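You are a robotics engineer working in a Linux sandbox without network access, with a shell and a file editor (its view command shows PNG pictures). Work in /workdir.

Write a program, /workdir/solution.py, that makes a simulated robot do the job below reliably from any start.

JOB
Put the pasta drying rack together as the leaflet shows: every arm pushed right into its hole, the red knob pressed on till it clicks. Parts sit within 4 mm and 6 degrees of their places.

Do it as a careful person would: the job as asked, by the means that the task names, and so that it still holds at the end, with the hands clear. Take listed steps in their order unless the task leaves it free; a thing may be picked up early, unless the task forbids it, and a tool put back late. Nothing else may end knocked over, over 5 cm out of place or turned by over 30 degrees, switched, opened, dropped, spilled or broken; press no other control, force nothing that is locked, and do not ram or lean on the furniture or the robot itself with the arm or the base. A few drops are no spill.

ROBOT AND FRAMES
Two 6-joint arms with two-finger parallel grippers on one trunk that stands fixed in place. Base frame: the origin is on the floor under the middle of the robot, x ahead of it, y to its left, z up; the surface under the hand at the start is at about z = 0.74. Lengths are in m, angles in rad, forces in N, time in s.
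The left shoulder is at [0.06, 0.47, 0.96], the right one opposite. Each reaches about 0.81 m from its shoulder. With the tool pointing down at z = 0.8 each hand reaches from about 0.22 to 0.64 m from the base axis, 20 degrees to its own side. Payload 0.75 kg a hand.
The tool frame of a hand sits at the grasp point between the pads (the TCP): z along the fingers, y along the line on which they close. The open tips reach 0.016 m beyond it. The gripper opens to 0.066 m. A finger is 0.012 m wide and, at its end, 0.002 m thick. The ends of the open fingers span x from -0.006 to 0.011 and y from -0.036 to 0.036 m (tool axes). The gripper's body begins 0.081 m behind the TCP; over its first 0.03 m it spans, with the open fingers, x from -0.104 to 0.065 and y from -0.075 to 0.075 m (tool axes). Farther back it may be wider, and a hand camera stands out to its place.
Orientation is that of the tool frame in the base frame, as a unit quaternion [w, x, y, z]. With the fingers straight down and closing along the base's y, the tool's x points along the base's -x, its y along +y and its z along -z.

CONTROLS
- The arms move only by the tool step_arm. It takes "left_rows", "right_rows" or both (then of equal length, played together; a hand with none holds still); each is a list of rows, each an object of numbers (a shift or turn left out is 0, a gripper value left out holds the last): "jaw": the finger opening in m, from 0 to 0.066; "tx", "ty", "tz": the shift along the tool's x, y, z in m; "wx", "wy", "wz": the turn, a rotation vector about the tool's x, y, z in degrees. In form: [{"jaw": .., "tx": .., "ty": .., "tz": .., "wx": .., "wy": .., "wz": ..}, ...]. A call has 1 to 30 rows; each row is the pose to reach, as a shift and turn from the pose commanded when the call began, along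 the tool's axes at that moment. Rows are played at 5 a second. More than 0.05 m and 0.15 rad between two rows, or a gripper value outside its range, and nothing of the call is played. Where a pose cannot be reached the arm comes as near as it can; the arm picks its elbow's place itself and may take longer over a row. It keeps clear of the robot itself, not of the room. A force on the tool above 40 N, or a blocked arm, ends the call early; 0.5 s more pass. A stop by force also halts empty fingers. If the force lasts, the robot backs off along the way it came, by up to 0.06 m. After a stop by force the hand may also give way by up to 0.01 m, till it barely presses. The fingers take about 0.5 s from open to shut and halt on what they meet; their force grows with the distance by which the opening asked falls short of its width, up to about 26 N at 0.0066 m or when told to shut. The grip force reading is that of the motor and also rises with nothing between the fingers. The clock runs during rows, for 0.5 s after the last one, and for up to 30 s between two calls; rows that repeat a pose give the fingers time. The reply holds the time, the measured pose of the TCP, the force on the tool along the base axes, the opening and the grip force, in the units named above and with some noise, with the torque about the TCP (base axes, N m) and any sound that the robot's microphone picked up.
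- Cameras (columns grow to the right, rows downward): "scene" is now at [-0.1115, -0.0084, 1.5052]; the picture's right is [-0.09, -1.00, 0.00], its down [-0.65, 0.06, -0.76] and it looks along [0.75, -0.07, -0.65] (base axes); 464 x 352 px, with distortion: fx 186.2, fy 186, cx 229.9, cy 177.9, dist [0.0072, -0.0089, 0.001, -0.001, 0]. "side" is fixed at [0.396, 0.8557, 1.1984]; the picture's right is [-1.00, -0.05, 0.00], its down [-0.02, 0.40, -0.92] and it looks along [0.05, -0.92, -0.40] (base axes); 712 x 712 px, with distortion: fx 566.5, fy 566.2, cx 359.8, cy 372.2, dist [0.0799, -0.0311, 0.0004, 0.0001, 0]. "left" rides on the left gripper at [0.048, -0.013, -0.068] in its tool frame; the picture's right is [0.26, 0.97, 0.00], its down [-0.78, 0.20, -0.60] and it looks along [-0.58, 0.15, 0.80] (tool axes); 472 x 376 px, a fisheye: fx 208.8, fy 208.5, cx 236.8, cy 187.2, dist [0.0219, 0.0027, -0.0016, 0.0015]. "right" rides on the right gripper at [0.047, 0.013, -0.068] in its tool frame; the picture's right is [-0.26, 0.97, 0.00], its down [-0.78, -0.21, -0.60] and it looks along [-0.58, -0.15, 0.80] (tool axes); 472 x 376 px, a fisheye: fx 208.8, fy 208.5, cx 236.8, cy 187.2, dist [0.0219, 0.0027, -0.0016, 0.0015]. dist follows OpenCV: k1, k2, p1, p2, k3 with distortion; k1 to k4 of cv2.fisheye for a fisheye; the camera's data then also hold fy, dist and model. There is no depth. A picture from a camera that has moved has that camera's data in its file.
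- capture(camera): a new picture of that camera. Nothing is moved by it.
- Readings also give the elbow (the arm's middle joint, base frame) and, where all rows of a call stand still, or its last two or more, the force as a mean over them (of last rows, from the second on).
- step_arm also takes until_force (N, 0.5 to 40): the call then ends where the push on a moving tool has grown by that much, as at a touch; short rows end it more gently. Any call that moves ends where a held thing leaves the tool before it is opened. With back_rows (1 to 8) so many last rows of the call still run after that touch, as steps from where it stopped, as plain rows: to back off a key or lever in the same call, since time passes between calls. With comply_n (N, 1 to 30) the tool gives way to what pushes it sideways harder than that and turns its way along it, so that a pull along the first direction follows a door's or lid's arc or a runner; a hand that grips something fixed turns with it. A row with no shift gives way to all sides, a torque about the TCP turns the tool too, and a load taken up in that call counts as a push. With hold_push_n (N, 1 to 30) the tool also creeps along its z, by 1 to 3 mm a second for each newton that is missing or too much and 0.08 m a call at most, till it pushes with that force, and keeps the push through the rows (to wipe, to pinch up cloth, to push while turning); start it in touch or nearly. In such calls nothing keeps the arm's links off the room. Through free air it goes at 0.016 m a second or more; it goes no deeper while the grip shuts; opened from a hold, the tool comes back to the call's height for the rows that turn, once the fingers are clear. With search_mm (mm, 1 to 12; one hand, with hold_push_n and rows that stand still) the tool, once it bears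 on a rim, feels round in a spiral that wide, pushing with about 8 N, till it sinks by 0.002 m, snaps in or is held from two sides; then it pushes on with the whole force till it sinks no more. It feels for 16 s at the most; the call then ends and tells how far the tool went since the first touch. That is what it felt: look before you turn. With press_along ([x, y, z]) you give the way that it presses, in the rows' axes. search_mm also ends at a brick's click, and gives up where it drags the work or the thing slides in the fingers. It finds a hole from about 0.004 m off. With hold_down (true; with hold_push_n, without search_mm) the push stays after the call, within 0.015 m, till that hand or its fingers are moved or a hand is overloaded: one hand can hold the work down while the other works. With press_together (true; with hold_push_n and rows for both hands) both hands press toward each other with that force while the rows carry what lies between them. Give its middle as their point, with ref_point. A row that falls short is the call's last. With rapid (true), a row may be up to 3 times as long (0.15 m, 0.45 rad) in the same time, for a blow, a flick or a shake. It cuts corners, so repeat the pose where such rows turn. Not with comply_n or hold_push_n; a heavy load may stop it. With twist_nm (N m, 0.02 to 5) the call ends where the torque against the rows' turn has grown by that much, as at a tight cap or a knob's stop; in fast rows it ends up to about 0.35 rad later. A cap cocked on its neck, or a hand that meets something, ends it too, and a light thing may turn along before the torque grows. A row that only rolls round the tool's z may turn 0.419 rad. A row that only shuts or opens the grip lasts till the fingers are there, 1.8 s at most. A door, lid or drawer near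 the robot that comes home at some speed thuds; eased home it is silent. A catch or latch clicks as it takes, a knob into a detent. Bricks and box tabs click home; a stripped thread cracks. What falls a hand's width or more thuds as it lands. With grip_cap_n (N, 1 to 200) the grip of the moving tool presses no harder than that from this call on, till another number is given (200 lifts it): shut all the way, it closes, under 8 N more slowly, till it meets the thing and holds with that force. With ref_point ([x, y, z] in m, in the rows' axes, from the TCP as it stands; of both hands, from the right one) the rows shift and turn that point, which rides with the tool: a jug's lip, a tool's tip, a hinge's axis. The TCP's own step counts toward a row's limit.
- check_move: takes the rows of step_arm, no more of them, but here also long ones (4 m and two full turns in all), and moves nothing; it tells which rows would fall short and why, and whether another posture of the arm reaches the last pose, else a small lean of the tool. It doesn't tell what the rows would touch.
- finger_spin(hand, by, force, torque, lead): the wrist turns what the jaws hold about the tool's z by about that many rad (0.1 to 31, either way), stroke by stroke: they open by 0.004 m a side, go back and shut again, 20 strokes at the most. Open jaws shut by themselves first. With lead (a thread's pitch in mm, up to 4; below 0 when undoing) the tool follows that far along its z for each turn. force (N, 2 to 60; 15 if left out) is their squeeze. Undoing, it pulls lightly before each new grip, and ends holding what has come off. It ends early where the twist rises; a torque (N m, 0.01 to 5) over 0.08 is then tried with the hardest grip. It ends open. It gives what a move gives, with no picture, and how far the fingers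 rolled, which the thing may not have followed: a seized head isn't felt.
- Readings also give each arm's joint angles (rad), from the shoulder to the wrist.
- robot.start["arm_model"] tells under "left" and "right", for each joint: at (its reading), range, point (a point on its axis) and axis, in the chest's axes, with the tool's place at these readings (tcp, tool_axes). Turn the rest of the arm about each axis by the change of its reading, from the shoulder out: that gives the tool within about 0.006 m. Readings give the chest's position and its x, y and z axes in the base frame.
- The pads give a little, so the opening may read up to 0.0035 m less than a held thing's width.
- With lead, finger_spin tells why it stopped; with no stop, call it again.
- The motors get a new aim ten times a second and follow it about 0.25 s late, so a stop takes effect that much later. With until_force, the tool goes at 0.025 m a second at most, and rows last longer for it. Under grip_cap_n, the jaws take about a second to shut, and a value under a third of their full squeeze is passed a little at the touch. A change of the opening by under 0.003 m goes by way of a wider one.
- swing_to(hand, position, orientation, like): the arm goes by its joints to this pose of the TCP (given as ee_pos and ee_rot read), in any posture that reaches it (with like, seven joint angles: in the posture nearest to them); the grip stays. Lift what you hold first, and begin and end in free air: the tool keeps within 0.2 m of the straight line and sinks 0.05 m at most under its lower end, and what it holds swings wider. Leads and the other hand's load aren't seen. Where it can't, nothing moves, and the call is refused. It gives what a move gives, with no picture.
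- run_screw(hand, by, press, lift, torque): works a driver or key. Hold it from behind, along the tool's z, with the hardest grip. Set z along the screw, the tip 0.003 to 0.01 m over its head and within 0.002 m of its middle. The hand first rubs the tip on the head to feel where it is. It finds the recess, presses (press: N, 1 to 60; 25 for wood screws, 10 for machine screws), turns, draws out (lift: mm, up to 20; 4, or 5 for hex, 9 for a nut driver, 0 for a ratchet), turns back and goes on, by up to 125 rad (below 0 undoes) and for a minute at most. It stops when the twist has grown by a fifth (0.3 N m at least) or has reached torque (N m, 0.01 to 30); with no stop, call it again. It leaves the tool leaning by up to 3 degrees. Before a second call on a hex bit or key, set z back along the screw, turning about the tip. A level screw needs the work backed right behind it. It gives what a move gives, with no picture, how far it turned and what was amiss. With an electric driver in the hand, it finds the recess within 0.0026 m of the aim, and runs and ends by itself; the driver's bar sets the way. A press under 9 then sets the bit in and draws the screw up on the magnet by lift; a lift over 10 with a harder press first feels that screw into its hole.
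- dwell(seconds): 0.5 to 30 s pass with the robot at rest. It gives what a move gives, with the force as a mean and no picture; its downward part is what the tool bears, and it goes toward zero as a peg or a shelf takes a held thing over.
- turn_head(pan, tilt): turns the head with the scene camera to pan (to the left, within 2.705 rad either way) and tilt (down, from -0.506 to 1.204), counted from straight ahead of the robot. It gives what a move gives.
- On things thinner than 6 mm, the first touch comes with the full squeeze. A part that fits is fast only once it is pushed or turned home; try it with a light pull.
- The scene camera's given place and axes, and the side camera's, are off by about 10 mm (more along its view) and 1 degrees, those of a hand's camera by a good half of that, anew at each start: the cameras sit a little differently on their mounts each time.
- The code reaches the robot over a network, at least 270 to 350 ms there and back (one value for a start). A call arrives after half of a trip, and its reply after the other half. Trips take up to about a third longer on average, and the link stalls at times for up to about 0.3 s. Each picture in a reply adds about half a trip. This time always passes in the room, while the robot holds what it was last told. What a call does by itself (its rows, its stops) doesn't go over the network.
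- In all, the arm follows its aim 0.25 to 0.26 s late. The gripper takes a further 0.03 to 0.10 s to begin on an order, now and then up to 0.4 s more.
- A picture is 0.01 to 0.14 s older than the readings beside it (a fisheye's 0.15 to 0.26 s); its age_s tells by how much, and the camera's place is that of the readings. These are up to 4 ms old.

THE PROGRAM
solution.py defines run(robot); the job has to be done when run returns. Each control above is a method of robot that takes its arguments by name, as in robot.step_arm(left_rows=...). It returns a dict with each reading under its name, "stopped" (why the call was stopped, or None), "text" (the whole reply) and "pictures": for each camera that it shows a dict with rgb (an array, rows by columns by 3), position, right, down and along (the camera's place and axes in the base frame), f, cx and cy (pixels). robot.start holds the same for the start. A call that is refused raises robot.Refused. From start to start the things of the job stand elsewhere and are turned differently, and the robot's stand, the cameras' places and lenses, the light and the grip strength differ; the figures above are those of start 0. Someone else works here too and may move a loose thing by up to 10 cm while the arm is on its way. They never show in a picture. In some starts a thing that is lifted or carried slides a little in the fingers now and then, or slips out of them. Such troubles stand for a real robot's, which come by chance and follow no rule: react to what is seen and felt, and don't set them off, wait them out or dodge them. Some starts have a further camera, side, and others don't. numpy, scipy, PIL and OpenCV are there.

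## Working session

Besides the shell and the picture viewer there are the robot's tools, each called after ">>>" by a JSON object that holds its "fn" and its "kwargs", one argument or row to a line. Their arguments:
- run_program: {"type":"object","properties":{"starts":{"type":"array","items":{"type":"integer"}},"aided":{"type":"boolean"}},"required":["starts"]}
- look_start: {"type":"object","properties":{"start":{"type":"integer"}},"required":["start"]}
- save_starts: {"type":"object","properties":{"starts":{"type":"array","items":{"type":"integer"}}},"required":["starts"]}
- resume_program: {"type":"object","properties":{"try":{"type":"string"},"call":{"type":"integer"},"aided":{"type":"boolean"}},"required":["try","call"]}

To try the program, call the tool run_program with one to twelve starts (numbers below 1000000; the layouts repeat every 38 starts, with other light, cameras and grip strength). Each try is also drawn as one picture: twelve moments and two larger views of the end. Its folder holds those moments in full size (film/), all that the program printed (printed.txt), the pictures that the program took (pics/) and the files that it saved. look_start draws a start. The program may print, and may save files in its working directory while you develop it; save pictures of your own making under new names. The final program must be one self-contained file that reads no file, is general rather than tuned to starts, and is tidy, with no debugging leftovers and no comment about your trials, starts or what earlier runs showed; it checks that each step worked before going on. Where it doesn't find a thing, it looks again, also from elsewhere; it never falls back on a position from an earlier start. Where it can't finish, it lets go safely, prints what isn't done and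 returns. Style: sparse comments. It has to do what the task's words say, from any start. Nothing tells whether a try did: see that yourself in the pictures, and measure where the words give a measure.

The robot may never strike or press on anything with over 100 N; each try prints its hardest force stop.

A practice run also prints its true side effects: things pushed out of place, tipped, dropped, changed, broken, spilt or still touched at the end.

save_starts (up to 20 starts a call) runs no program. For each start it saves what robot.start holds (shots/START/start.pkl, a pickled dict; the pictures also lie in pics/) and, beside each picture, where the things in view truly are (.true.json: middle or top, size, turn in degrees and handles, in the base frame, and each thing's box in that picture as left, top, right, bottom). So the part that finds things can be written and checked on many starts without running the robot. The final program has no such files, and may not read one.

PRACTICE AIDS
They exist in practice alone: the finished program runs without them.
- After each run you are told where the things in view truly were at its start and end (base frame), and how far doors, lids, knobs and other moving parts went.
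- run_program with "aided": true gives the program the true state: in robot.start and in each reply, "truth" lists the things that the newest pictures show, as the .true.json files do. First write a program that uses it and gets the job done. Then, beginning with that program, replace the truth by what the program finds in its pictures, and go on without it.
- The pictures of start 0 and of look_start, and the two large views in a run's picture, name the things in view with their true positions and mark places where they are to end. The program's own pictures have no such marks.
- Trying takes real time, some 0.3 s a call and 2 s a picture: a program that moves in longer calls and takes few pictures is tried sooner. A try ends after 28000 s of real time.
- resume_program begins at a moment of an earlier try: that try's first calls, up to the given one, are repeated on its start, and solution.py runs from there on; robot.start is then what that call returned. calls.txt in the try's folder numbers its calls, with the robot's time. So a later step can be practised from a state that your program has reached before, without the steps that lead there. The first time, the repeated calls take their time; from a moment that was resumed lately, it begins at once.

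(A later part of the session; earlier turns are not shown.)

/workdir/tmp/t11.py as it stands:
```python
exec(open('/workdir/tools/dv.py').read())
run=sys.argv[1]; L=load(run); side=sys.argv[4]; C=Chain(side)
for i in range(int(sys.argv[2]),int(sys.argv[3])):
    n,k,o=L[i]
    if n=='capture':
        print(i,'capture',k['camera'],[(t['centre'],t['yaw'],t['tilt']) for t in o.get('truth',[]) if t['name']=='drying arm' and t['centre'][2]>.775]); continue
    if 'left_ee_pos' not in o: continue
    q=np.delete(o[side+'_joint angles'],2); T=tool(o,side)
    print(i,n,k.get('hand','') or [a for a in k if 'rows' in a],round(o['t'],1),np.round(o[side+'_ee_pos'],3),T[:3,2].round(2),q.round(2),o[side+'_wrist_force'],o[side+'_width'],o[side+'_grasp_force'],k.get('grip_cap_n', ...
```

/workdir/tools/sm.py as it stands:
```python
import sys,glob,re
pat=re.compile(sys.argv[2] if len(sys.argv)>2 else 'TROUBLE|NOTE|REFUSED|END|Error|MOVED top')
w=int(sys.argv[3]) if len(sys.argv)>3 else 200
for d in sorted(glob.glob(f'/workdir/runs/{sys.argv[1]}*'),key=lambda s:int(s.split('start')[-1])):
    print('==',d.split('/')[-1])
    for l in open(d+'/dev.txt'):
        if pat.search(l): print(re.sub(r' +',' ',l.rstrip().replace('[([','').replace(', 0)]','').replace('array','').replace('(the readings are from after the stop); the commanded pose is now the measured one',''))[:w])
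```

```bash
cd /workdir && python tools/sm.py 054_start192 'TROUBLE|NOTE(?!.*snap)|REFUSED|Error|MOVED top|PUT BACK|STRAYS|DROP|SWING|gripped|STEP|see stray' 230
```

```text
== 054_start192
 0 STEP prepare ()
 9 STEP g ()
 38 STEP draw_foot ()
 49 STEP set_post ()
 64 gripped left post 0.0392 [ 0.9 0. -0.4 0.3 0.1 0.1]
 95 STEP set_dowel (0,)
 112 gripped left post 0.0392 [-0.6 -0. -0.3 -0.2 0.1 -0.1]
 132 gripped left arm 0.0105 [-0.2 -0. -0. -0.3 -0.1 0. ]
 136 DROP at [0.3651 0.2206 0.8881]
 139 TROUBLE Trouble('dropped') [('set_dowel', 1826), ('insert_dowel', 1780), ('g', 1961), ('before_bring', 2025)]
 144 STRAYS 0.384, 0.14], 172), ([0.512, -0.024], 172), ([0.24, -0.32], 88), ([0.612, -0.208], 88)] [(' arm', [0.389, 0.142, 0.746], -7.0)]
 148 see stray arm 0.75 1 [ 7.1 -8.1 -9.8 -1.7 0.2 -0.5]
 151 see stray arm 0.76 0 [-0.8 -0.8 -1. 0.4 -2.2 -0. ]
 152 see stray arm 0.78 0 [-1.7 -0.7 -0.4 0.6 -0.2 -0.2]
 161 gripped left stray arm 0.0105 [-0.9 0. -2.6 0.1 -0.1 0.1]
 172 PUT BACK
 186 gripped left arm 0.0105 [-0.5 0. -0.3 0.1 0.1 0.1]
 228 STEP set_dowel (1,)
 246 gripped left post 0.0392 [ 0.9 -0. -1.2 -0.1 -0. -0. ]
 267 gripped right arm 0.0105 [-1.2 -0. -0.2 -0. 0.2 -0.2]
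 267 SWING 48
 272 TROUBLE Stuck('the arm sits badly in the fingers') [('set_dowel', 1826), ('insert_dowel', 1777)]
 281 PUT BACK
 295 gripped right arm 0.0098 [ 0. -0. 0. -0.1 0.4 -0.2]
 338 STEP set_dowel (2,)
 355 gripped left post 0.0395 [ 0.4 0. 0.5 0.2 -0.2 0.4]
 376 gripped left arm 0.0105 [0.8 0. 0.6 0.2 0.2 0. ]
 379 DROP at [0.374 0.3057 0.844 ]
 382 TROUBLE Trouble('dropped') [('set_dowel', 1826), ('insert_dowel', 1780), ('g', 1961), ('before_bring', 2025)]
 387 STRAYS 0.62, -0.068], 148), ([0.396, 0.288], 92), ([0.336, 0.256], 4), ([0.24, -0.244], 88)] [(' arm', [0.386, 0.286, 0.767], -93.0)]
 387 TROUBLE Trouble('the stray arm is out of reach') [('set_dowel', 1822), ('fetch_any', 1553)]
 390 STRAYS 0.62, -0.068], 148), ([0.396, 0.292], 92), ([0.612, -0.2], 92), ([0.24, -0.328], 88)] [(' arm', [0.386, 0.286, 0.767], -93.0)]
 393 see stray arm 0.92 3 [-14.6 18.2 -29.4 -2.7 3.6 1.2]
 396 see stray arm 0.92 0 [-2.9 2.1 -1.7 -0.1 2.5 0.1]
 397 see stray arm 0.92 0 [-2.9 2.2 -2.8 -0.2 1. 0.4]
 406 gripped left stray arm 0.0105 [-0.3 -0. -0.9 -0.2 -0.1 0.1]
 417 PUT BACK
 420 STRAYS [] [(' arm', [0.381, 0.286, 0.767], -92.0)]
 432 gripped left arm 0.0098 [-0.5 -0. 0.5 -0. 0.2 -0.2]
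 434 TROUBLE Stuck('the arm sits badly in the fingers') [('set_dowel', 1826), ('insert_dowel', 1777)]
 449 PUT BACK
 452 STRAYS [] [(' arm', [0.373, 0.312, 0.767], -97.0), (' arm', [0.306, 0.313, 0.767], -94.0)]
 457 see stray arm 0.86 1 [-7.3 -1.4 -1.7 0.7 1.4 -0.5]
 463 gripped left stray arm 0.0105 [ 0.5 -0. -1. -0. -0.1 -0.1]
 465 TROUBLE Stuck('the arm sits badly in the fingers') [('set_dowel', 1826), ('insert_dowel', 1777)]
 474 PUT BACK
 477 STRAYS 0.328, 0.324], 96), ([0.62, -0.068], 148), ([0.244, 0.316], 92), ([0.588, 0.312], 88)] [(' arm', [0.373, 0.312, 0.767], -97.0), (' arm', [0.319, 0.313, 0.767], -84.0)]
 479 see stray arm 0.82 0 [ 2.7 8.9 -1.5 -0.7 1.9 0.6]
 481 see stray arm 0.87 2 [-16.2 -0.5 -6.3 0.1 5.1 -0.2]
 482 see stray arm 0.87 7 [-16.9 -0.5 -7.8 -0. 3.7 -0.4]
 488 gripped left stray arm 0.0105 [-0.6 -0. -0.3 -0. -0. -0.2]
 499 PUT BACK
 502 STRAYS 0.324, 0.32], 116), ([0.62, -0.068], 148), ([0.288, 0.372], 128), ([0.244, 0.304], 88)] [(' arm', [0.372, 0.312, 0.767], -97.0), (' arm', [0.315, 0.311, 0.768], -67.0)]
 508 see stray arm 0.87 1 [-6.8 -1.3 -1.9 0.3 0.9 -0.4]
 514 gripped left stray arm 0.0109 [ 0.7 0. -0.8 0.2 -0. -0.1]
 516 TROUBLE Stuck('the arm sits badly in the fingers') [('set_dowel', 1826), ('insert_dowel', 1777)]
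 525 PUT BACK
 528 STRAYS 0.328, 0.312], 116), ([0.62, -0.068], 148), ([0.288, 0.38], 124), ([0.244, 0.316], 92)] [(' arm', [0.314, 0.311, 0.768], -67.0)]
 530 see stray arm 0.85 1 [-10.1 10.5 5.3 2.4 1.1 0.6]
 532 see stray arm 0.85 1 [-4.7 -0.5 1.4 0.1 5.8 -0.1]
 533 see stray arm 0.81 1 [-5.1 -0.5 -1.1 -0.2 2. -0.2]
 539 gripped left stray arm 0.0105 [-0.4 -0. 0.5 -0. 0.1 0. ]
 549 PUT BACK
 552 STRAYS 0.328, 0.316], 100), ([0.62, -0.068], 148), ([0.244, 0.3], 88), ([0.312, 0.384], 108)] [(' arm', [0.319, 0.311, 0.768], -83.0)]
 563 gripped left arm 0.0105 [ 0.6 -0. 0.8 -0.1 -0.1 -0. ]
 609 STEP stand_clear ()
 615 STRAYS 0.328, 0.316], 100), ([0.624, -0.084], 148), ([0.436, -0.048], 8), ([0.244, 0.304], 88)] [(' arm', [0.319, 0.311, 0.768], -83.0)]
```

```bash
cd /workdir && cat tools/nv.py; python tools/nv.py 054_start227 160,162,163,178,181,182,486,487 150 1.5 4; python tmp/t11.py 054_start227 158 168 right
```

```text
# usage: nv.py RUN call[,call...] [half] [scale] : overlays of notes (fit: green/cyan, prior guess: red)
exec(open('/workdir/tools/dv.py').read())
run=sys.argv[1]; L=load(run); N=notes(run); ims=[]; lab=[]
half=int(sys.argv[3]) if len(sys.argv)>3 else 0; sc=float(sys.argv[4]) if len(sys.argv)>4 else 2
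for c in map(int,sys.argv[2].split(',')):
    pic=list(L[c][2]['pictures'].values())[0]
    im=cv2.resize(pic['rgb'][...,::-1].copy(),None,fx=sc,fy=sc,interpolation=cv2.INTER_CUBIC); ns=[n for n in N if n['call']==c]; cen=[]
    for n,col in zip(ns,[(255,0,0),(0,200,0),(0,0,255),(255,0,255),(255,255,0)]*9):
        for u in n['uv']: cv2.circle(im,tuple(int(a) for a in np.clip((u+0.5)*sc,-1e4,1e4)),1,col,-1)
        cen.append(np.median(n['uv'],0))
    if half: im=crop(im,np.mean(cen,0) if cen else (236,188),half,sc)
    ims.append(im); lab.append('%d %s '%(c,list(L[c][2]['pictures'])[0])+' '.join('%s %.2f'%(n['tag'],n['share']) for n in ns))
sheet(ims,int(sys.argv[5]) if len(sys.argv)>5 else 2,labels=lab)
158 swing_to right 241.6 [ 0.353 -0.134  0.908] [ 0.22  0.14 -0.96] [ 0.89  0.24  1.8  -0.12  0.85 -2.64] [-5.1, -8.0, -0.5] 0.0418 0.0  
159 step_arm ['right_rows'] 243.0 [ 0.354 -0.132  0.908] [ 0.23  0.15 -0.96] [ 0.89  0.24  1.8  -0.12  0.84 -2.64] [0.5, 1.5, 2.8] 0.0318 0.1 200 
160 capture right []
161 swing_to right 245.3 [ 0.377 -0.128  0.782] [ 0.24  0.14 -0.96] [ 0.86  0.53  1.83 -0.18  0.51 -2.59] [0.4, 1.2, 5.0] 0.0318 0.1  
162 capture right []
163 capture right []
164 step_arm ['right_rows'] 248.5 [ 0.38  -0.127  0.76 ] [ 0.22  0.14 -0.97] [ 0.85  0.6   1.81 -0.17  0.49 -2.62] [-6.1, -5.9, 5.8] 0.0318 0.1  
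165 capture right []
166 step_arm ['right_rows'] 250.6 [ 0.383 -0.125  0.757] [ 0.21  0.12 -0.97] [ 0.85  0.62  1.77 -0.15  0.53 -2.66] [2.0, 1.3, 6.0] 0.0334 0.1  STOP
167 swing_to right 251.7 [ 0.382 -0.124  0.758] [ 0.21  0.12 -0.97] [ 0.85  0.62  1.77 -0.15  0.53 -2.65] [-4.5, -3.4, -1.1] 0.0306 0.2  
```

View /workdir/tmp/a.png

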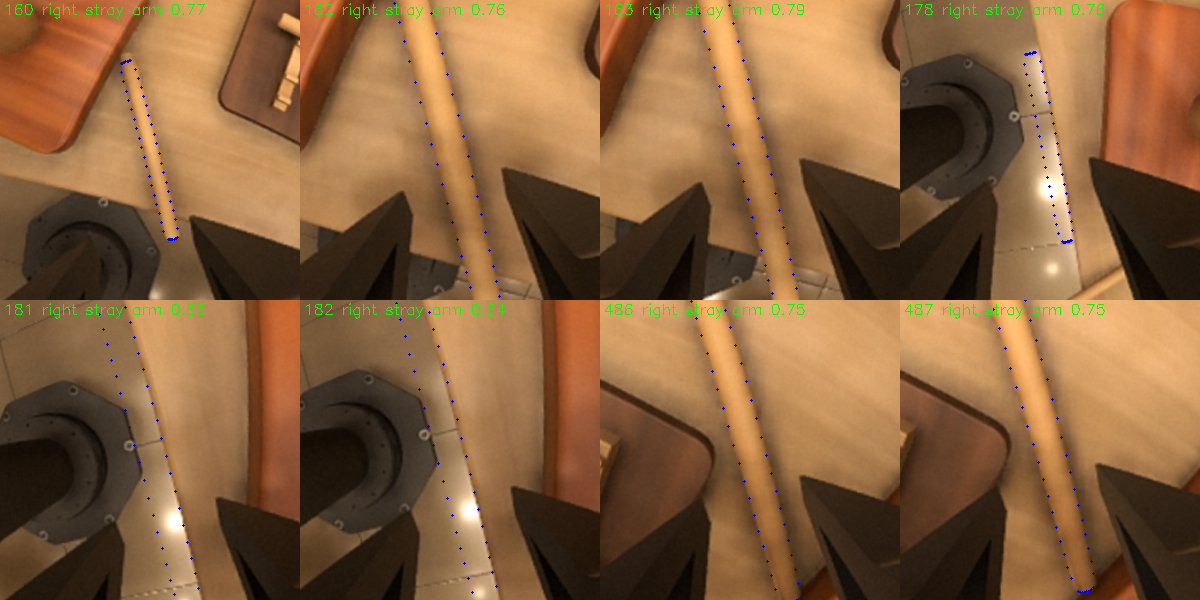

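```bash
cd /workdir && python tools/nv.py 054_start192 370,393,396,426,433,457,479,508 150 1.2 4; python tmp/t11.py 054_start192 404 452 left | cut -c1-190; grep -n "RAILS\|RESTS\|^PAD\|BOARD_TOP\|^TABLE\|DOWEL_R" src/[a-d]*.py | head -20
```

```text
404 step_arm ['left_rows'] 590.7 [0.411 0.301 0.775] [ 0.02  0.31 -0.95] [ 0.59  0.56  1.82 -0.34  0.96 -0.78] [3.1, -3.0, 2.7] 0.0185 0.0 200 
405 step_arm ['left_rows'] 593.2 [0.411 0.302 0.775] [ 0.02  0.32 -0.95] [ 0.59  0.56  1.82 -0.34  0.96 -0.78] [4.7, -2.8, 3.7] 0.0115 3.8 4 
406 step_arm ['left_rows'] 594.5 [0.411 0.302 0.775] [ 0.01  0.32 -0.95] [ 0.59  0.56  1.82 -0.34  0.96 -0.78] [3.8, -2.6, 4.9] 0.0105 32.9 200 
407 step_arm ['left_rows'] 597.1 [0.407 0.303 0.822] [ 0.    0.32 -0.95] [ 0.59  0.46  1.81 -0.31  1.08 -0.83] [-0.6, 1.2, -7.3] 0.0105 32.9  
408 capture left [([0.382, -0.025, 0.848], -170.0, 124), ([0.503, -0.049, 0.865], 147.0, 17), ([0.404, 0.316, 0.817], -86.0, 10)]
409 capture left [([0.382, -0.025, 0.848], -170.0, 124), ([0.503, -0.049, 0.865], 147.0, 17), ([0.404, 0.316, 0.818], -86.0, 10)]
410 swing_to left 600.4 [0.317 0.301 0.863] [ 0.02  0.26 -0.96] [ 0.72  0.16  2.11 -0.25  1.05 -0.73] [7.6, -6.8, -2.6] 0.0105 33.3  
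411 step_arm ['left_rows'] 602.7 [0.316 0.301 0.797] [ 0.02  0.26 -0.97] [ 0.72  0.32  2.16 -0.28  0.84 -0.68] [0.6, -2.0, 4.7] 0.0105 33.3  
412 step_arm ['left_rows'] 603.8 [0.316 0.301 0.796] [ 0.02  0.26 -0.97] [ 0.72  0.32  2.16 -0.28  0.84 -0.67] [1.4, -0.7, 4.8] 0.0105 32.8  
413 step_arm ['left_rows'] 605.9 [0.316 0.3   0.776] [ 0.02  0.26 -0.97] [ 0.72  0.38  2.17 -0.3   0.78 -0.65] [-1.9, -2.0, 14.8] 0.0105 33.0  
414 step_arm ['left_rows'] 607.1 [0.315 0.3   0.775] [ 0.02  0.25 -0.97] [ 0.72  0.38  2.17 -0.3   0.77 -0.65] [4.4, -4.2, 0.9] 0.0105 33.3  
415 step_arm ['left_rows'] 608.4 [0.315 0.3   0.775] [ 0.02  0.25 -0.97] [ 0.72  0.38  2.17 -0.3   0.77 -0.66] [-2.7, 2.7, -0.5] 0.0196 0.2 200 
416 step_arm ['left_rows'] 609.9 [0.315 0.301 0.775] [ 0.02  0.26 -0.97] [ 0.72  0.38  2.17 -0.3   0.77 -0.64] [-0.1, -1.3, -1.1] 0.0325 0.0 200 
417 step_arm ['left_rows'] 611.9 [0.317 0.289 0.819] [ 0.02  0.26 -0.96] [ 0.74  0.28  2.12 -0.26  0.93 -0.68] [-0.6, 1.2, -7.7] 0.0325 0.0  
418 swing_to left 613.5 [0.37  0.348 0.981] [ 0.28  0.06 -0.96] [ 0.48 -0.19  2.07 -0.21  1.04 -0.26] [1.2, -0.8, -5.7] 0.0325 0.0  
419 swing_to left 615.1 [0.333 0.437 1.132] [ 0.59  0.01 -0.81] [ 0.23 -0.65  2.03 -0.16  1.15  0.16] [0.5, -0.6, -4.7] 0.0325 0.0  
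420 capture scene [([0.382, -0.025, 0.848], -170.0, 124), ([0.503, -0.049, 0.865], 147.0, 17)]
421 swing_to left 618.1 [0.36  0.334 1.014] [ 0.17  0.26 -0.95] [ 0.61 -0.09  1.86 -0.32  1.39 -0.18] [-7.3, 4.6, -3.6] 0.0325 0.1  
422 swing_to left 619.8 [0.314 0.245 0.891] [ 0.08  0.71 -0.7 ] [ 1.    0.47  1.7  -0.47  1.64 -0.53] [-6.5, 9.0, 0.5] 0.0325 0.2  
423 step_arm ['left_rows'] 621.3 [0.314 0.245 0.891] [ 0.08  0.71 -0.7 ] [ 1.    0.48  1.7  -0.48  1.64 -0.54] [-3.2, 3.8, 0.8] 0.0423 0.1 200 
424 capture left [([0.382, -0.025, 0.848], -170.0, 124), ([0.503, -0.049, 0.865], 147.0, 17)]
425 swing_to left 623.7 [0.318 0.289 0.798] [ 0.02  0.71 -0.7 ] [ 0.9   0.61  1.84 -0.48  1.37 -0.42] [1.3, -1.8, 3.5] 0.0423 0.0  
426 capture left [([0.382, -0.025, 0.848], -170.0, 124), ([0.503, -0.049, 0.865], 147.0, 17)]
427 step_arm ['left_rows'] 626.3 [0.315 0.306 0.778] [ 0.01  0.7  -0.71] [ 0.88  0.63  1.91 -0.5   1.29 -0.4 ] [0.6, -2.0, 3.2] 0.0423 0.0  
428 capture left [([0.382, -0.025, 0.848], -170.0, 124), ([0.503, -0.049, 0.865], 147.0, 17)]
429 step_arm ['left_rows'] 628.1 [0.316 0.317 0.769] [ 0.01  0.7  -0.71] [ 0.86  0.64  1.94 -0.52  1.24 -0.39] [0.7, -2.4, 3.6] 0.0423 0.0  
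430 step_arm ['left_rows'] 629.7 [0.316 0.318 0.768] [ 0.01  0.71 -0.71] [ 0.86  0.64  1.94 -0.52  1.24 -0.39] [-1.1, -0.3, 3.6] 0.0196 0.1 200 
431 step_arm ['left_rows'] 631.6 [0.315 0.319 0.767] [ 0.01  0.7  -0.71] [ 0.86  0.65  1.94 -0.52  1.24 -0.39] [2.2, -5.5, 1.4] 0.0109 6.5 4 
432 step_arm ['left_rows'] 632.9 [0.315 0.319 0.767] [ 0.01  0.71 -0.71] [ 0.86  0.65  1.94 -0.52  1.24 -0.39] [0.0, -0.9, 1.8] 0.0098 31.3 200 
433 step_arm ['left_rows'] 635.6 [0.316 0.319 0.818] [ 0.02  0.71 -0.71] [ 0.86  0.51  1.95 -0.51  1.35 -0.46] [4.1, -3.8, -7.3] 0.0098 31.0  
434 capture left [([0.382, -0.025, 0.848], -170.0, 124), ([0.503, -0.049, 0.865], 147.0, 17), ([0.312, 0.314, 0.822], -86.0, 2)]
435 step_arm ['left_rows'] 639.1 [0.316 0.32  0.858] [ 0.02  0.71 -0.7 ] [ 0.86  0.41  1.95 -0.5   1.45 -0.51] [0.2, 0.2, -7.3] 0.0098 31.1  
436 step_arm ['right_rows'] 640.4 [0.316 0.32  0.858] [ 0.01  0.71 -0.7 ] [ 0.86  0.41  1.94 -0.5   1.45 -0.51] [0.1, -0.5, -6.8] 0.0098 31.2 200 
437 capture left [([0.382, -0.025, 0.848], -170.0, 124), ([0.503, -0.049, 0.865], 147.0, 17), ([0.313, 0.314, 0.861], -86.0, 2)]
438 swing_to left 642.6 [0.316 0.32  0.918] [ 0.01  0.72 -0.7 ] [ 0.86  0.29  1.9  -0.5   1.6  -0.58] [-0.9, 0.4, -6.3] 0.0098 30.9  
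439 swing_to left 644.3 [0.285 0.336 0.903] [-0.28  0.12 -0.95] [ 0.52  0.04  2.11  0.03  1.3  -1.18] [9.6, -5.5, -2.0] 0.0098 30.8  
440 swing_to left 646.0 [0.312 0.336 0.933] [ 0.03 -0.46 -0.89] [ 0.17 -0.22  2.34  0.57  0.99 -1.79] [9.3, -1.2, 0.0] 0.0098 30.6  
441 swing_to left 647.3 [0.31  0.335 0.875] [ 0.03 -0.47 -0.88] [ 0.17 -0.08  2.43  0.69  0.8  -1.99] [1.4, 0.2, 4.2] 0.0091 29.2  
442 step_arm ['left_rows'] 649.6 [0.31  0.328 0.81 ] [ 0.01 -0.48 -0.88] [ 0.18  0.16  2.48  0.95  0.62 -2.3 ] [3.0, -3.0, 4.6] 0.0084 26.6  
443 step_arm ['left_rows'] 650.7 [0.31  0.333 0.807] [ 0.02 -0.48 -0.88] [ 0.17  0.16  2.49  0.96  0.61 -2.34] [3.6, -4.0, 8.4] 0.0084 27.1  
444 step_arm ['left_rows'] 651.9 [0.309 0.334 0.806] [ 0.02 -0.47 -0.88] [ 0.17  0.16  2.49  0.95  0.61 -2.33] [7.7, -3.5, -1.5] 0.0084 26.5  
445 step_arm ['left_rows'] 654.0 [0.304 0.333 0.787] [ 0.01 -0.47 -0.88] [ 0.18  0.23  2.5   1.06  0.56 -2.44] [1.2, -4.0, 9.8] 0.008 26.5  
446 step_arm ['left_rows'] 655.1 [0.304 0.332 0.786] [ 0.02 -0.47 -0.88] [ 0.18  0.23  2.51  1.06  0.56 -2.44] [8.8, -3.8, -0.2] 0.008 26.3  
447 step_arm ['left_rows'] 656.6 [0.302 0.335 0.785] [ 0.02 -0.47 -0.88] [ 0.17  0.23  2.51  1.07  0.55 -2.44] [4.3, -1.1, 2.7] 0.0192 0.0 200 
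448 step_arm ['left_rows'] 658.1 [0.302 0.335 0.785] [ 0.02 -0.47 -0.88] [ 0.17  0.23  2.52  1.07  0.55 -2.44] [4.1, -0.4, -0.4] 0.0423 0.0 200 
449 step_arm ['left_rows'] 660.2 [0.297 0.364 0.824] [ 0.01 -0.46 -0.89] [ 0.06  0.06  2.52  0.81  0.69 -2.22] [0.0, -1.1, -8.1] 0.0423 0.2  
450 swing_to left 662.2 [0.345 0.378 0.956] [ 0.22 -0.29 -0.93] [ 0.14 -0.3   2.28  0.32  0.92 -1.03] [1.0, 0.3, -6.1] 0.0423 0.0  
451 swing_to left 664.1 [0.334 0.437 1.129] [ 0.59  0.02 -0.81] [ 0.23 -0.65  2.04 -0.16  1.15  0.16] [1.0, 0.9, -6.8] 0.0423 0.1  
src/b_vis.py:213:        lying = best_fit(self.refine(shape, frame(T[:3, 3], R), spread(0.003, [0.15, 0.15, 0.01])) for R in KNOB_RESTS)
src/c_shapes.py:5:TABLE, BOARD_HEIGHT = 0.74, 0.012
src/c_shapes.py:7:BOARD_TOP, FOOT_TOP = TABLE + BOARD_HEIGHT, TABLE + FOOT_HEIGHT
src/c_shapes.py:10:DOWEL_R, DOWEL_HALF = 0.006, 0.075
src/c_shapes.py:13:KNOB_RESTS = [aim(way * DEG, (tilt - 90) * DEG) for tilt in (70, 105, 145) for way in range(0, 360, 20)] + [aim(0, np.pi / 2)]
src/c_shapes.py:14:RESTS = [frame([-0.126 + 0.048 * k, 0, 0.018], aim(np.pi / 2, 0)) for k in range(4)]
src/c_shapes.py:15:PAD = np.array([0.0037, 0, 0.002])
src/c_shapes.py:106:    E = [flanks(eye, DOWEL_R, span[0] + 0.003, span[1] - 0.003, 18, bright)]
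src/c_shapes.py:110:        rim = arc(DOWEL_R - 0.0006, end * (DOWEL_HALF - 0.0003), heading(eye) + np.pi * facing, half, n)
src/c_shapes.py:124:        root = moved(H, flanks(apply(inv(H), eye), DOWEL_R, -0.04, -0.004, 6))
src/c_tones.py:105:        return self.scan("board", BOARD_STENCIL, stances(BOARD_TOP, 357, 3), 0.5, 0.17)[:2]
src/d_arm.py:31:RAILS = np.vstack([rod([-0.135, y, 0.009], [0.028, y, 0.009], 0.008) for y in (-0.047, 0.047)])Traceback (most recent call last):
  File "/workdir/tools/nv.py", line 6, in <module>
    pic=list(L[c][2]['pictures'].values())[0]
        ~~~~~~~~~~~~~~~~~~~~~~~~~~~~~~~~~~^^^
IndexError: list index out of range
```

View /workdir/tmp/a.png

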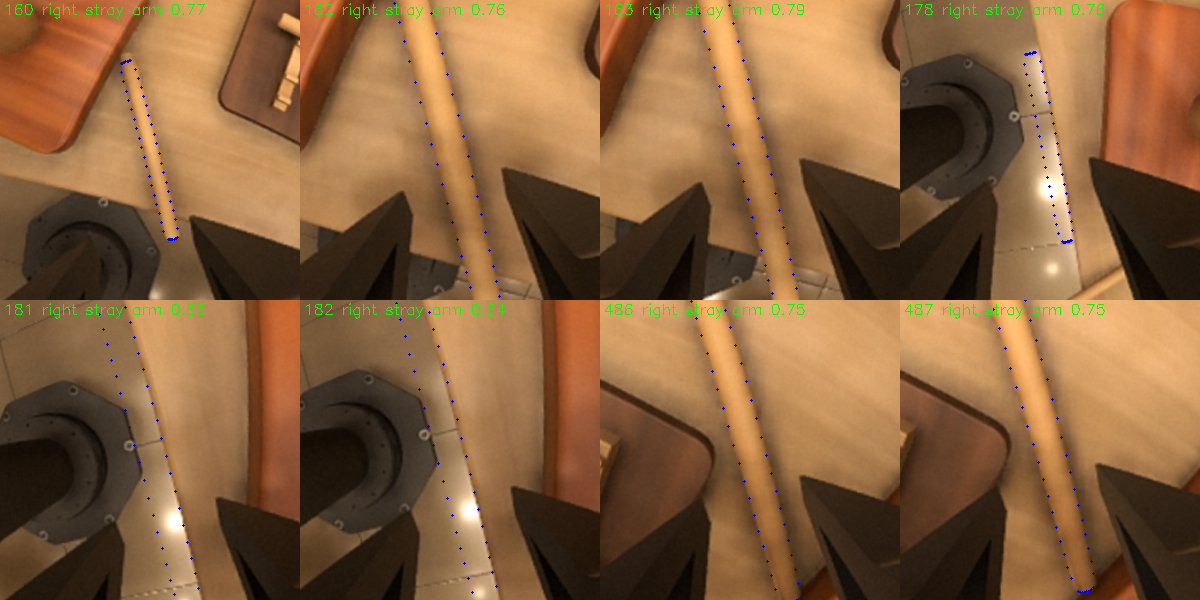

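```bash
cd /workdir && python tools/nv.py 054_start192 393,424,434,437,457,479 0 0.85 3; sed -n '/^ 432/,/^ 452/p' runs/054_start192/dev.txt | cut -c1-200 | head -20
```

```text
 432   gripped left arm 0.0098 [-0.5 -0.   0.5 -0.   0.2 -0.2]
 434    wider held arm 0.59 0.71 9.2 16.6 [  18.1   -1.    41.8   -2.4 -117.8   -2.9] [ 0.9 -1.3  5.8 -0.3  1.  -0. ]
 434    see held arm 0.71 8 [  18.1   -1.    41.8   -2.4 -117.8   -2.9]
 434 TROUBLE Stuck('the arm sits badly in the fingers') [('set_dowel', 1826), ('insert_dowel', 1777)]
 437    see held arm 0.82 1 [ -0.    0.2 -11.9  -0.2  -0.   -0. ]
 449 PUT BACK
 452 SURVEY t=664 real=610 foot [ 0.452 -0.008] [([0.447, -0.013, 0.753], 12.0, 0)] {'post': 0, 'arm': 6, 'knob': 2, 'stray arm': 0} {0: 28.9, 1: 28.4}
```

View /workdir/tmp/a.png

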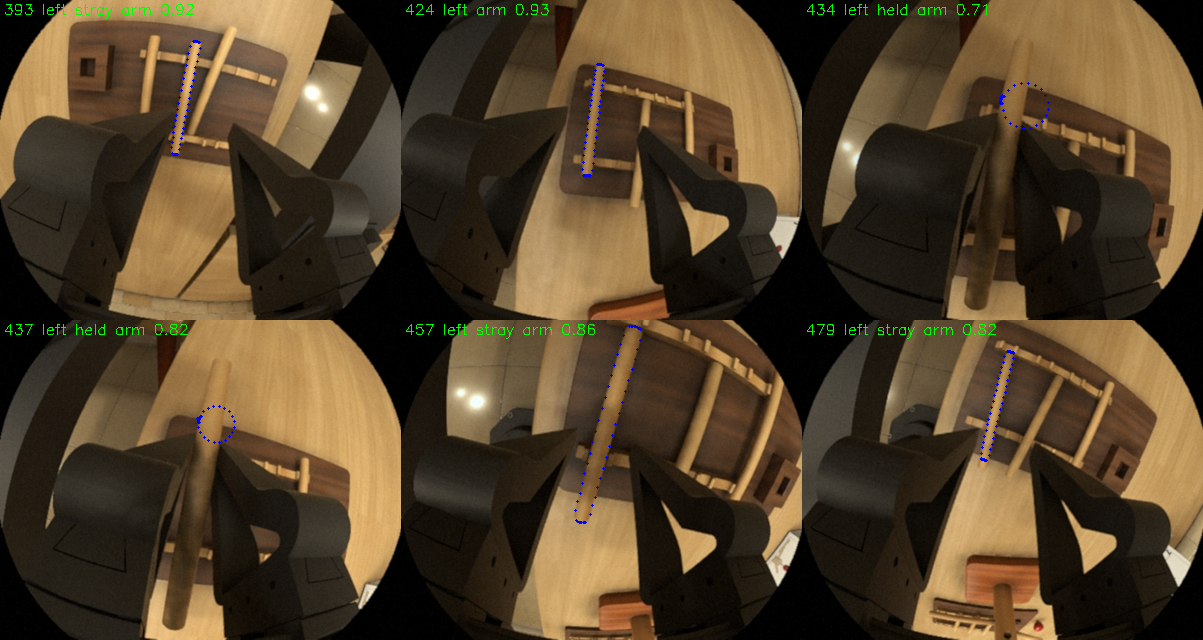

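```bash
cd /workdir && cat src/b_vis.py; sed -n 95,135p src/c_shapes.py
```

```text
# ---------------------------------------------------------------- pictures and edge fitting
# A shape maps the eye's place in a thing's frame to its visible edge points.
# Each point is a row: place, tangent, and the way to the brighter side (zero if not known).

def line(a, b, n, bright=(0, 0, 0)):
    a, b = np.asarray(a, float), np.asarray(b, float)
    P = a + np.outer((np.arange(n) + 0.5) / n, b - a)
    return np.c_[P, np.tile(np.r_[unit(b - a), bright], (n, 1))]


def arc(r, z, middle, half, n, bright=0):
    t = middle + half * ((2 * np.arange(n) + 1) / n - 1)
    out = np.c_[np.cos(t), np.sin(t), 0 * t]
    return np.c_[r * out + z * Z, np.cross(Z, out), bright * out]


def flanks(eye, r, z0, z1, n, bright=0):
    half = np.arccos(min(r / norm(eye[:2]), 1))
    outs = [rot(Z * (heading(eye) + s * half)) @ X for s in (1, -1)]
    return np.vstack([line(r * o + z0 * Z, r * o + z1 * Z, n, bright * o) for o in outs])


def moved(T, E):
    return np.c_[apply(T, E[:, :3]), E[:, 3:6] @ T[:3, :3].T, E[:, 6:] @ T[:3, :3].T]


def spread(shift, angle, pivot=(0, 0, 0)):
    """Covariance of a pose, in its own axes, that may shift and may turn about pivot."""
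    A = np.eye(6)
    A[:3, 3:] = np.cross(np.asarray(pivot, float), np.eye(3)).T
    return A @ np.diag(np.r_[np.ones(3) * shift, np.ones(3) * angle] ** 2) @ A.T


@dataclass
class Fit:
    pose: np.ndarray
    info: np.ndarray
    share: float
    surprise: float
    score: float


def best_fit(fits):
    return max(fits, key=lambda fit: fit.score)


class View:
    def __init__(self, picture, pose=None):
        self.rgb = picture["rgb"].astype(np.float32)
        u, _, v = np.linalg.svd(np.c_[picture["right"], picture["down"], picture["along"]])
        self.pose = frame(picture["position"], u @ v) if pose is None else pose
        self.fisheye = picture["model"] == "fisheye"
        self.dist = [float(k) for k in picture["dist"]]
        self.focal = np.float32([picture["f"], picture["fy"]])
        self.centre = np.float32([picture["cx"], picture["cy"]])
        rows, cols = np.indices(self.rgb.shape[:2])
        self.free = np.ones(rows.shape, np.float32)
        if self.fisheye:
            self.free[np.hypot(cols - self.centre[0], rows - self.centre[1]) > 228] = 0
        self.level = np.percentile(self.rgb[self.free > 0].mean(1), 75) / 170
        self.maps = {}

    def lens(self, P):
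        x, y, z, k = P[..., 0], P[..., 1], P[..., 2], self.dist
        if self.fisheye:
            r = np.sqrt(x * x + y * y) + 1e-9
            t = np.arctan2(r, z)
            s = np.minimum(t * t, 2.5)
            g = t * (1 + s * (k[0] + s * (k[1] + s * (k[2] + s * k[3])))) / r
            u, v = x * g, y * g
        else:
            x, y = x / np.maximum(z, 1e-3), y / np.maximum(z, 1e-3)
            s = np.minimum(x * x + y * y, 2.5)
            g = 1 + s * (k[0] + s * (k[1] + s * k[4]))
            u = x * g + 2 * k[2] * x * y + k[3] * (s + 2 * x * x)
            v = y * g + 2 * k[3] * x * y + k[2] * (s + 2 * y * y)
        return np.stack([u, v], -1) * self.focal + self.centre

    def project(self, P):
        return self.lens(apply(inv(self.pose), P))

    def eye(self, T):
        return apply(inv(T), self.pose[:3, 3])

    def sample(self, uv, image=None):
        image = self.rgb if image is None else image
        flat = uv.reshape(-1, 2).astype(np.float32)
        grid = np.resize(flat, (len(flat) // 1024 + 1, 1024, 2))
        out = cv2.remap(image, grid, None, cv2.INTER_LINEAR).reshape((-1,) + image.shape[2:])
        return out[:len(flat)].reshape(uv.shape[:-1] + image.shape[2:])

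    def without(self, bodies):
        """The picture less what the convex bodies, each given by points, cover of it."""
        rest = copy.copy(self)
        rest.free, rest.maps = self.free.copy(), {}
        for P in bodies:
            hull = cv2.convexHull(np.clip(self.project(P), -2000, 2000).astype(np.int32))
            cv2.fillConvexPoly(rest.free, hull, 0)
            cv2.polylines(rest.free, [hull], True, 0, 5 if self.fisheye else 2)
        return rest

    def doubt(self, T, shift=0.0, yaw=0.0):
        """How far from T a thing may show: the hand's own error, and its being shifted or turned on the table."""
        A = adjoint(inv(frame(R=T[:3, :3])))
        return spread(0.005, 0.04, self.eye(T)) + A @ spread([shift, shift, 0.2 * shift], [0, 0, yaw]) @ A.T

    def upright(self, T, height):
        """T without the hand's tilt, for a thing known to stand upright at this height."""
        eye, R = self.pose[:3, 3], between(T[:3, 2], Z)
        return frame(np.r_[(eye + R @ (T[:3, 3] - eye))[:2], height], R @ T[:3, :3])

    def linearise(self, T, E):
        """Pixels of the edge points, their normals and polarity, and how they move with T."""
        M = inv(self.pose) @ T
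        P = apply(M, E[:, :3])
        uv = self.lens(P)
        G = np.stack([self.lens(P + 1e-5 * M[:3, i]) - uv for i in range(3)], -1) / 1e-5
        normal = unit(np.einsum("nij,nj->ni", G, E[:, 3:6]))[:, ::-1] * [-1, 1]
        g = np.einsum("ni,nij->nj", normal, G)
        return uv, normal, np.sign((g * E[:, 6:]).sum(1)), np.c_[g, np.cross(E[:, :3], g)]

    def probe(self, uv, normal, polarity, reach):
        """Offset and weight of the likeliest edge along each normal."""
        s = np.arange(-reach - 1, reach + 1.01, 0.5)
        at = uv[:, None] + s[:, None] * normal[:, None]
        along = (normal[:, ::-1] * [-1, 1])[:, None]
        profile = sum(self.sample(at + k * along) for k in (-1.2, 0, 1.2)) / 3
        step = (profile[:, 2:] - profile[:, :-2]) / self.level
        free = self.sample(at, self.free) > 0.99
        g = norm(step, axis=2) * (step.sum(2) * polarity[:, None] >= 0)
        peak = (g[:, 1:-1] >= g[:, 2:]) & (g[:, 1:-1] > g[:, :-2]) & free[:, :-4] & free[:, 4:]
        rank = peak * np.sqrt(g[:, 1:-1]) * np.exp(-(s[2:-2] / reach) ** 2)
        n, i = np.arange(len(uv)), rank.argmax(1)
        a, b, c = g[n, i], g[n, i + 1], g[n, i + 2]
        weight = (rank.max(1) > 0) * np.clip((b - 2.5) / 8, 0, 1)
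        offset = s[i + 2] + 0.25 * (a - c) / np.minimum(a - 2 * b + c, -1e-6)
        return np.where(weight > 0, offset, 0), weight, free[:, len(s) // 2 - 2:len(s) // 2 + 3].all(1)

    def refine(self, shape, T, cov, reaches=(5, 3, 2, 2), prior=None):
        prior, stiff = T if prior is None else prior, inv(cov) * 0.5
        for reach in reaches:
            uv, normal, polarity, J = self.linearise(T, shape(self.eye(T)))
            offset, weight, seen = self.probe(uv, normal, polarity, reach)
            pull, dx = stiff @ gap(T, prior), np.zeros(6)
            for width in reach * np.array([0.8, 0.5, 0.35, 0.3]):
                w = weight / (1 + ((J @ dx - offset) / width) ** 2) ** 2
                info = J.T @ (J * w[:, None]) + stiff
                dx = np.linalg.solve(info, J.T @ (w * offset) + pull)
            T = T @ twist(dx)
        hits = (np.sqrt(weight) * np.exp(-((J @ dx - offset) / 0.8) ** 2))[seen].sum()
        surprise = gap(prior, T) @ stiff @ gap(prior, T)
        return Fit(T, info, hits / max(seen.sum(), 0.3 * len(seen)), surprise, hits - 0.3 * seen.sum() - surprise)

    def edge_maps(self, slack):
        """Edge strength within slack pixels, for 16 directions with a polarity and 16 without."""
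        if slack not in self.maps:
            soft = cv2.GaussianBlur(self.rgb, (0, 0), 0.8) / (8 * self.level)
            gx, gy = cv2.Sobel(soft, -1, 1, 0), cv2.Sobel(soft, -1, 0, 1)
            steps = [gx * float(np.cos(a)) + gy * float(np.sin(a)) for a in np.arange(8) * np.pi / 8]
            sizes = [np.sqrt(cv2.transform(s * s, np.ones((1, 3)))) for s in steps]
            free = cv2.erode(self.free, np.ones((3, 3)))
            plain = [np.maximum(sizes[k] - sizes[k - 4], 0) * free for k in range(8)]
            plain = [m / (m + 6) for m in plain]
            signed = [plain[k % 8] * ((cv2.transform(steps[k % 8], np.ones((1, 3))) > 0) == (k < 8)) for k in range(16)]
            disc = cv2.getStructuringElement(cv2.MORPH_ELLIPSE, (2 * slack + 1,) * 2)
            maps = [cv2.GaussianBlur(cv2.dilate(m, disc), (0, 0), 0.5 + 0.5 * slack) for m in signed + plain]
            maps = [(m - 0.5 * cv2.blur(m, (41, 41)) - 0.1) * free for m in maps]
            self.maps[slack] = np.pad(np.stack(maps + maps[16:]), ((0, 0), (1, 1), (1, 1)))
        return self.maps[slack]

    def rate(self, T, E, x, slack):
        """How well the edges E match at each of the poses T @ twist(x)."""
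        M, maps = inv(self.pose) @ T, self.edge_maps(slack)
        R = np.float32(M[:3, :3] @ rot(x[:, 3:])).transpose(0, 2, 1)
        t = np.float32(apply(M, x[:, :3]))[:, None]
        uv = self.lens(np.float32(E[:, :3]) @ R + t)
        d = self.lens(np.float32(E[:, :3] + 1e-3 * E[:, 3:6]) @ R + t) - uv
        polarity = self.linearise(T, E)[2]
        way = np.rint(np.arctan2(d[..., 0], -d[..., 1]) * (8 / np.pi)).astype(np.int32)
        way = (way + 8 * (polarity < 0)) % 16 + 16 * (polarity == 0)
        col, row = (np.clip(uv[..., i] + 1.5, 0, maps.shape[2 - i] - 1).astype(np.int32) for i in (0, 1))
        return maps[way, row, col].mean(1)

    def search(self, shape, T, cov, count=12000):
        """The best fit of the shape anywhere within cov of T."""
        rng, root = np.random.default_rng(0), np.linalg.cholesky(cov)
        E = shape(self.eye(T))
        shown = self.sample(self.project(apply(T, E[:, :3])), np.ones_like(self.free)) > 0
        E = E[shown] if shown.sum() > 15 else E
        E = E[::len(E) // 60 + 1]
        J = self.linearise(T, E)[3] @ root
        metric = J.T @ J / len(J)
        x = rng.standard_normal((count, 6)) * 1.3
        for slack, keep in ((5, 150), (5, 100), (3, 60), (3, 40), (2, 20), (1, 8)):
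            x = x[np.argsort(0.003 * (x * x).sum(1) - self.rate(T, E, x @ root.T, slack))]
            best = []
            while len(x) and len(best) < keep:
                best.append(x[0])
                x = x[(((x - x[0]) @ metric) * (x - x[0])).sum(1) > (slack + 1) ** 2]
            jitter = np.linalg.cholesky(inv(metric * 3 / slack ** 2 + np.eye(6) * 2))
            x = np.repeat(best, 3000 // len(best), 0)
            x = np.vstack([best, x + rng.standard_normal(x.shape) @ jitter.T])
        return best_fit(self.refine(shape, T @ twist(root @ b), cov, (4, 3, 2, 2), T) for b in best)

    def whirl(self, shape, T):
        """The best fit of a post that stands about at T but may face any way."""
        cov = spread(0.003, [0.02, 0.02, 0.15], Z * 0.2)
        return best_fit(self.refine(shape, T @ turn(Z * a), cov) for a in np.arange(30) * 12 * DEG).pose, cov

    def tumble(self, shape, T):
        """The best fit of a knob that is about at T but may stand or lie any way."""
        standing = self.refine(shape, frame(T[:3, 3]), spread(0.003, 0.04))
        lying = best_fit(self.refine(shape, frame(T[:3, 3], R), spread(0.003, [0.15, 0.15, 0.01])) for R in KNOB_RESTS)
        return (lying if lying.share > standing.share + 0.1 else standing).pose, spread(0.003, 0.04)

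    def follow(self, shape, T, cov):
        """As search, but quick where the thing shows close to T."""
        fit = self.refine(shape, T, cov, (6, 4, 3, 2, 2))
        return fit if fit.share > 0.7 else best_fit([fit, self.search(shape, T, cov, 4000)])


    for Q in QUARTERS if tenon else ():
        e, h = Q[:3, :3].T @ eye, TENON_HALF
        seen = TENON_LENGTH - 0.002 - max(e[2] - TENON_LENGTH, 0) * 0.009 / (norm(e[:2]) - POST_R)
        if e[0] > 0.03 and seen > 0:
            E.append(moved(Q, line([h, -0.009, 0], [h, 0.009, 0], 6)))
        if (e[0] > h) != (e[1] > h) and seen > 0:
            E.append(moved(Q, line([h, h, 0.002], [h, h, 0.002 + seen], 5)))
    return np.vstack(E)


def dowel_shape(eye, bright=0, span=(-DOWEL_HALF, DOWEL_HALF)):
    E = [flanks(eye, DOWEL_R, span[0] + 0.003, span[1] - 0.003, 18, bright)]
    for end in np.sign([z for z in span if abs(z) == DOWEL_HALF]):
        facing = eye[2] * end > DOWEL_HALF
        half, n = (np.pi, 20) if eye[2] * end > DOWEL_HALF + 0.3 * norm(eye[:2]) and not bright else (0.9, 9)
        rim = arc(DOWEL_R - 0.0006, end * (DOWEL_HALF - 0.0003), heading(eye) + np.pi * facing, half, n)
        rim[:, 8] = end * bright
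        E.append(rim)
    return np.vstack(E)


def held_dowel_shape(eye):
    return np.vstack([dowel_shape(eye, span=span) for span in ((0.032, DOWEL_HALF), (-DOWEL_HALF, -0.025))])


def rack_shape(eye, count):
    """The post in its foot, with the roots of the arms that are in."""
    E = [post_shape(eye, count, False)]
    for H in HOLES[:count]:
        root = moved(H, flanks(apply(inv(H), eye), DOWEL_R, -0.04, -0.004, 6))
        ray = unit(eye[:2] - root[:, :2])
        ahead = -(root[:, :2] * ray).sum(1)
        E.append(root[(ahead < 0) | (norm(root[:, :2] + ray * ahead[:, None], axis=1) > POST_R + 0.001)])
    return np.vstack(E)


def lathe(eye, profile):
    """Outline of a turned body whose profile is given as rows of radius and height."""
    (r, z), (dr, dz) = profile[:-1].T, np.diff(profile, axis=0).T
    edge = np.arccos(np.clip((dz * r + dr * (eye[2] - z)) / (dz * norm(eye[:2]) + 1e-12), -1, 1))
    E = []
```

```bash
cd /workdir && grep -h "wider held arm" -H runs/05[0-9]*/dev.txt | sed 's/runs\///; s/\/dev.txt://; s/  */ /g' | cut -c1-130 | tail -70
```

```text
050_start145 150 wider held arm 0.62 0.65 5.7 9.1 [ 1.1 -1.1 -6.2 1.6 -8.1 -0.1] [-0.2 -0.9 -1.9 2.4 -2.7 -0. ]
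051_start146 177 wider held arm 0.53 0.95 3.1 13.9 [ 21.4 0.7 8.7 0.5 -54.1 0.1] [-3.5 -1.3 22.5 -0.1 -2.6 -0. ]
051_start146 315 wider held arm 0.49 0.92 3.5 8.3 [ 7. 0.4 1.6 -1.4 -44.1 0. ] [ 1.1 -1.6 -2.6 0.5 -0.2 -0. ]
051_start147 313 wider held arm 0.52 0.92 2.3 13.3 [ 7.8 -0.1 4.7 -0.1 -61.2 -0.2] [-3.6 -3.6 1.3 -1.5 0.9 -0.1]
051_start148 271 wider held arm 0.56 0.93 2.4 15.2 [ 5.4 -0.3 2.6 0.3 -37.4 -0. ] [-3. -1.2 21.8 1.7 -2.1 -0. ]
051_start149 247 wider held arm 0.46 0.74 4.7 9.5 [ 9. -0.4 6.1 0.4 -58.1 0.2] [-0.1 0.1 12.1 -0.2 -1. 0. ]
051_start150 265 wider held arm 0.62 0.74 3.8 15.3 [13.4 1.1 39.3 1.9 61.4 -0.7] [ 0.2 0.6 -16.8 -1.8 3.3 0. ]
051_start150 512 wider held arm 0.56 0.88 4.6 15.8 [-5.1 -0.1 -2.8 1.8 -8.3 0. ] [-1.9 -1.3 -5.6 -2.3 3.4 -0. ]
054_start184 265 wider held arm 0.65 0.97 5.4 15.5 [ 5.6 0.3 -0.5 -0.2 -32.1 0. ] [-5.5 1.1 6.1 -1.2 3.7 0. ]
054_start186 247 wider held arm 0.63 0.91 7.1 14.5 [ 6.1 0.4 3.7 0.5 -39.5 0. ] [ 2.1 0.5 23.6 -1.1 -3.9 0. ]
054_start187 253 wider held arm 0.57 0.90 4.5 12.5 [ 6.7 -0.1 5.9 0.1 -39.5 0.1] [ 0.7 0.1 21. -1.9 -1.4 -0. ]
054_start187 278 wider held arm 0.59 0.86 5.0 21.7 [ 11.2 -0.2 -2.8 -0.1 -15.6 -0. ] [ 0.6 0.4 19.7 0.6 -4.4 0. ]
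054_start188 225 wider held arm 0.39 0.93 -1.0 2.1 [ 2.8 -0.2 7.7 0.7 -53.9 -0. ] [ -0.1 0.4 -14. -1.8 3.2 0. ]
054_start188 251 wider held arm 0.47 0.79 2.9 13.0 [ 13. 0.3 1. 0.7 -24.1 -0. ] [-1.5 0.5 5.1 1.4 -3.9 0. ]
054_start188 290 wider held arm 0.62 0.83 2.6 15.3 [-1.4 -0.4 -1.7 -0.5 10.5 -0. ] [-0.9 -0.9 -8.3 -1.6 3.2 -0. ]
054_start188 293 wider held arm 0.69 0.95 5.8 16.1 [ 4. -1.6 -2.7 -1.5 4. -0. ] [-0.7 -0.6 -5.1 -1.7 2.7 0. ]
054_start188 404 wider held arm 0.50 0.84 1.8 11.9 [ 12. -0.4 0.7 -0.6 -26.2 -0. ] [-0.5 -0.6 3.7 -2.3 -5.2 -0. ]
054_start192 272 wider held arm 0.52 0.94 5.3 9.3 [ 6.2 0.4 4. -0.4 -48. -0. ] [0.6 0.3 3.8 2.2 0.7 0. ]
054_start192 434 wider held arm 0.59 0.71 9.2 16.6 [ 18.1 -1. 41.8 -2.4 -117.8 -2.9] [ 0.9 -1.3 5.8 -0.3 1. -0. ]
054_start227 373 wider held arm 0.53 0.88 4.6 11.8 [ 8.7 -0.4 8.3 0.2 -59.8 0.2] [ 1.2 -0.1 -3.7 2.4 -0.7 -0. ]
```

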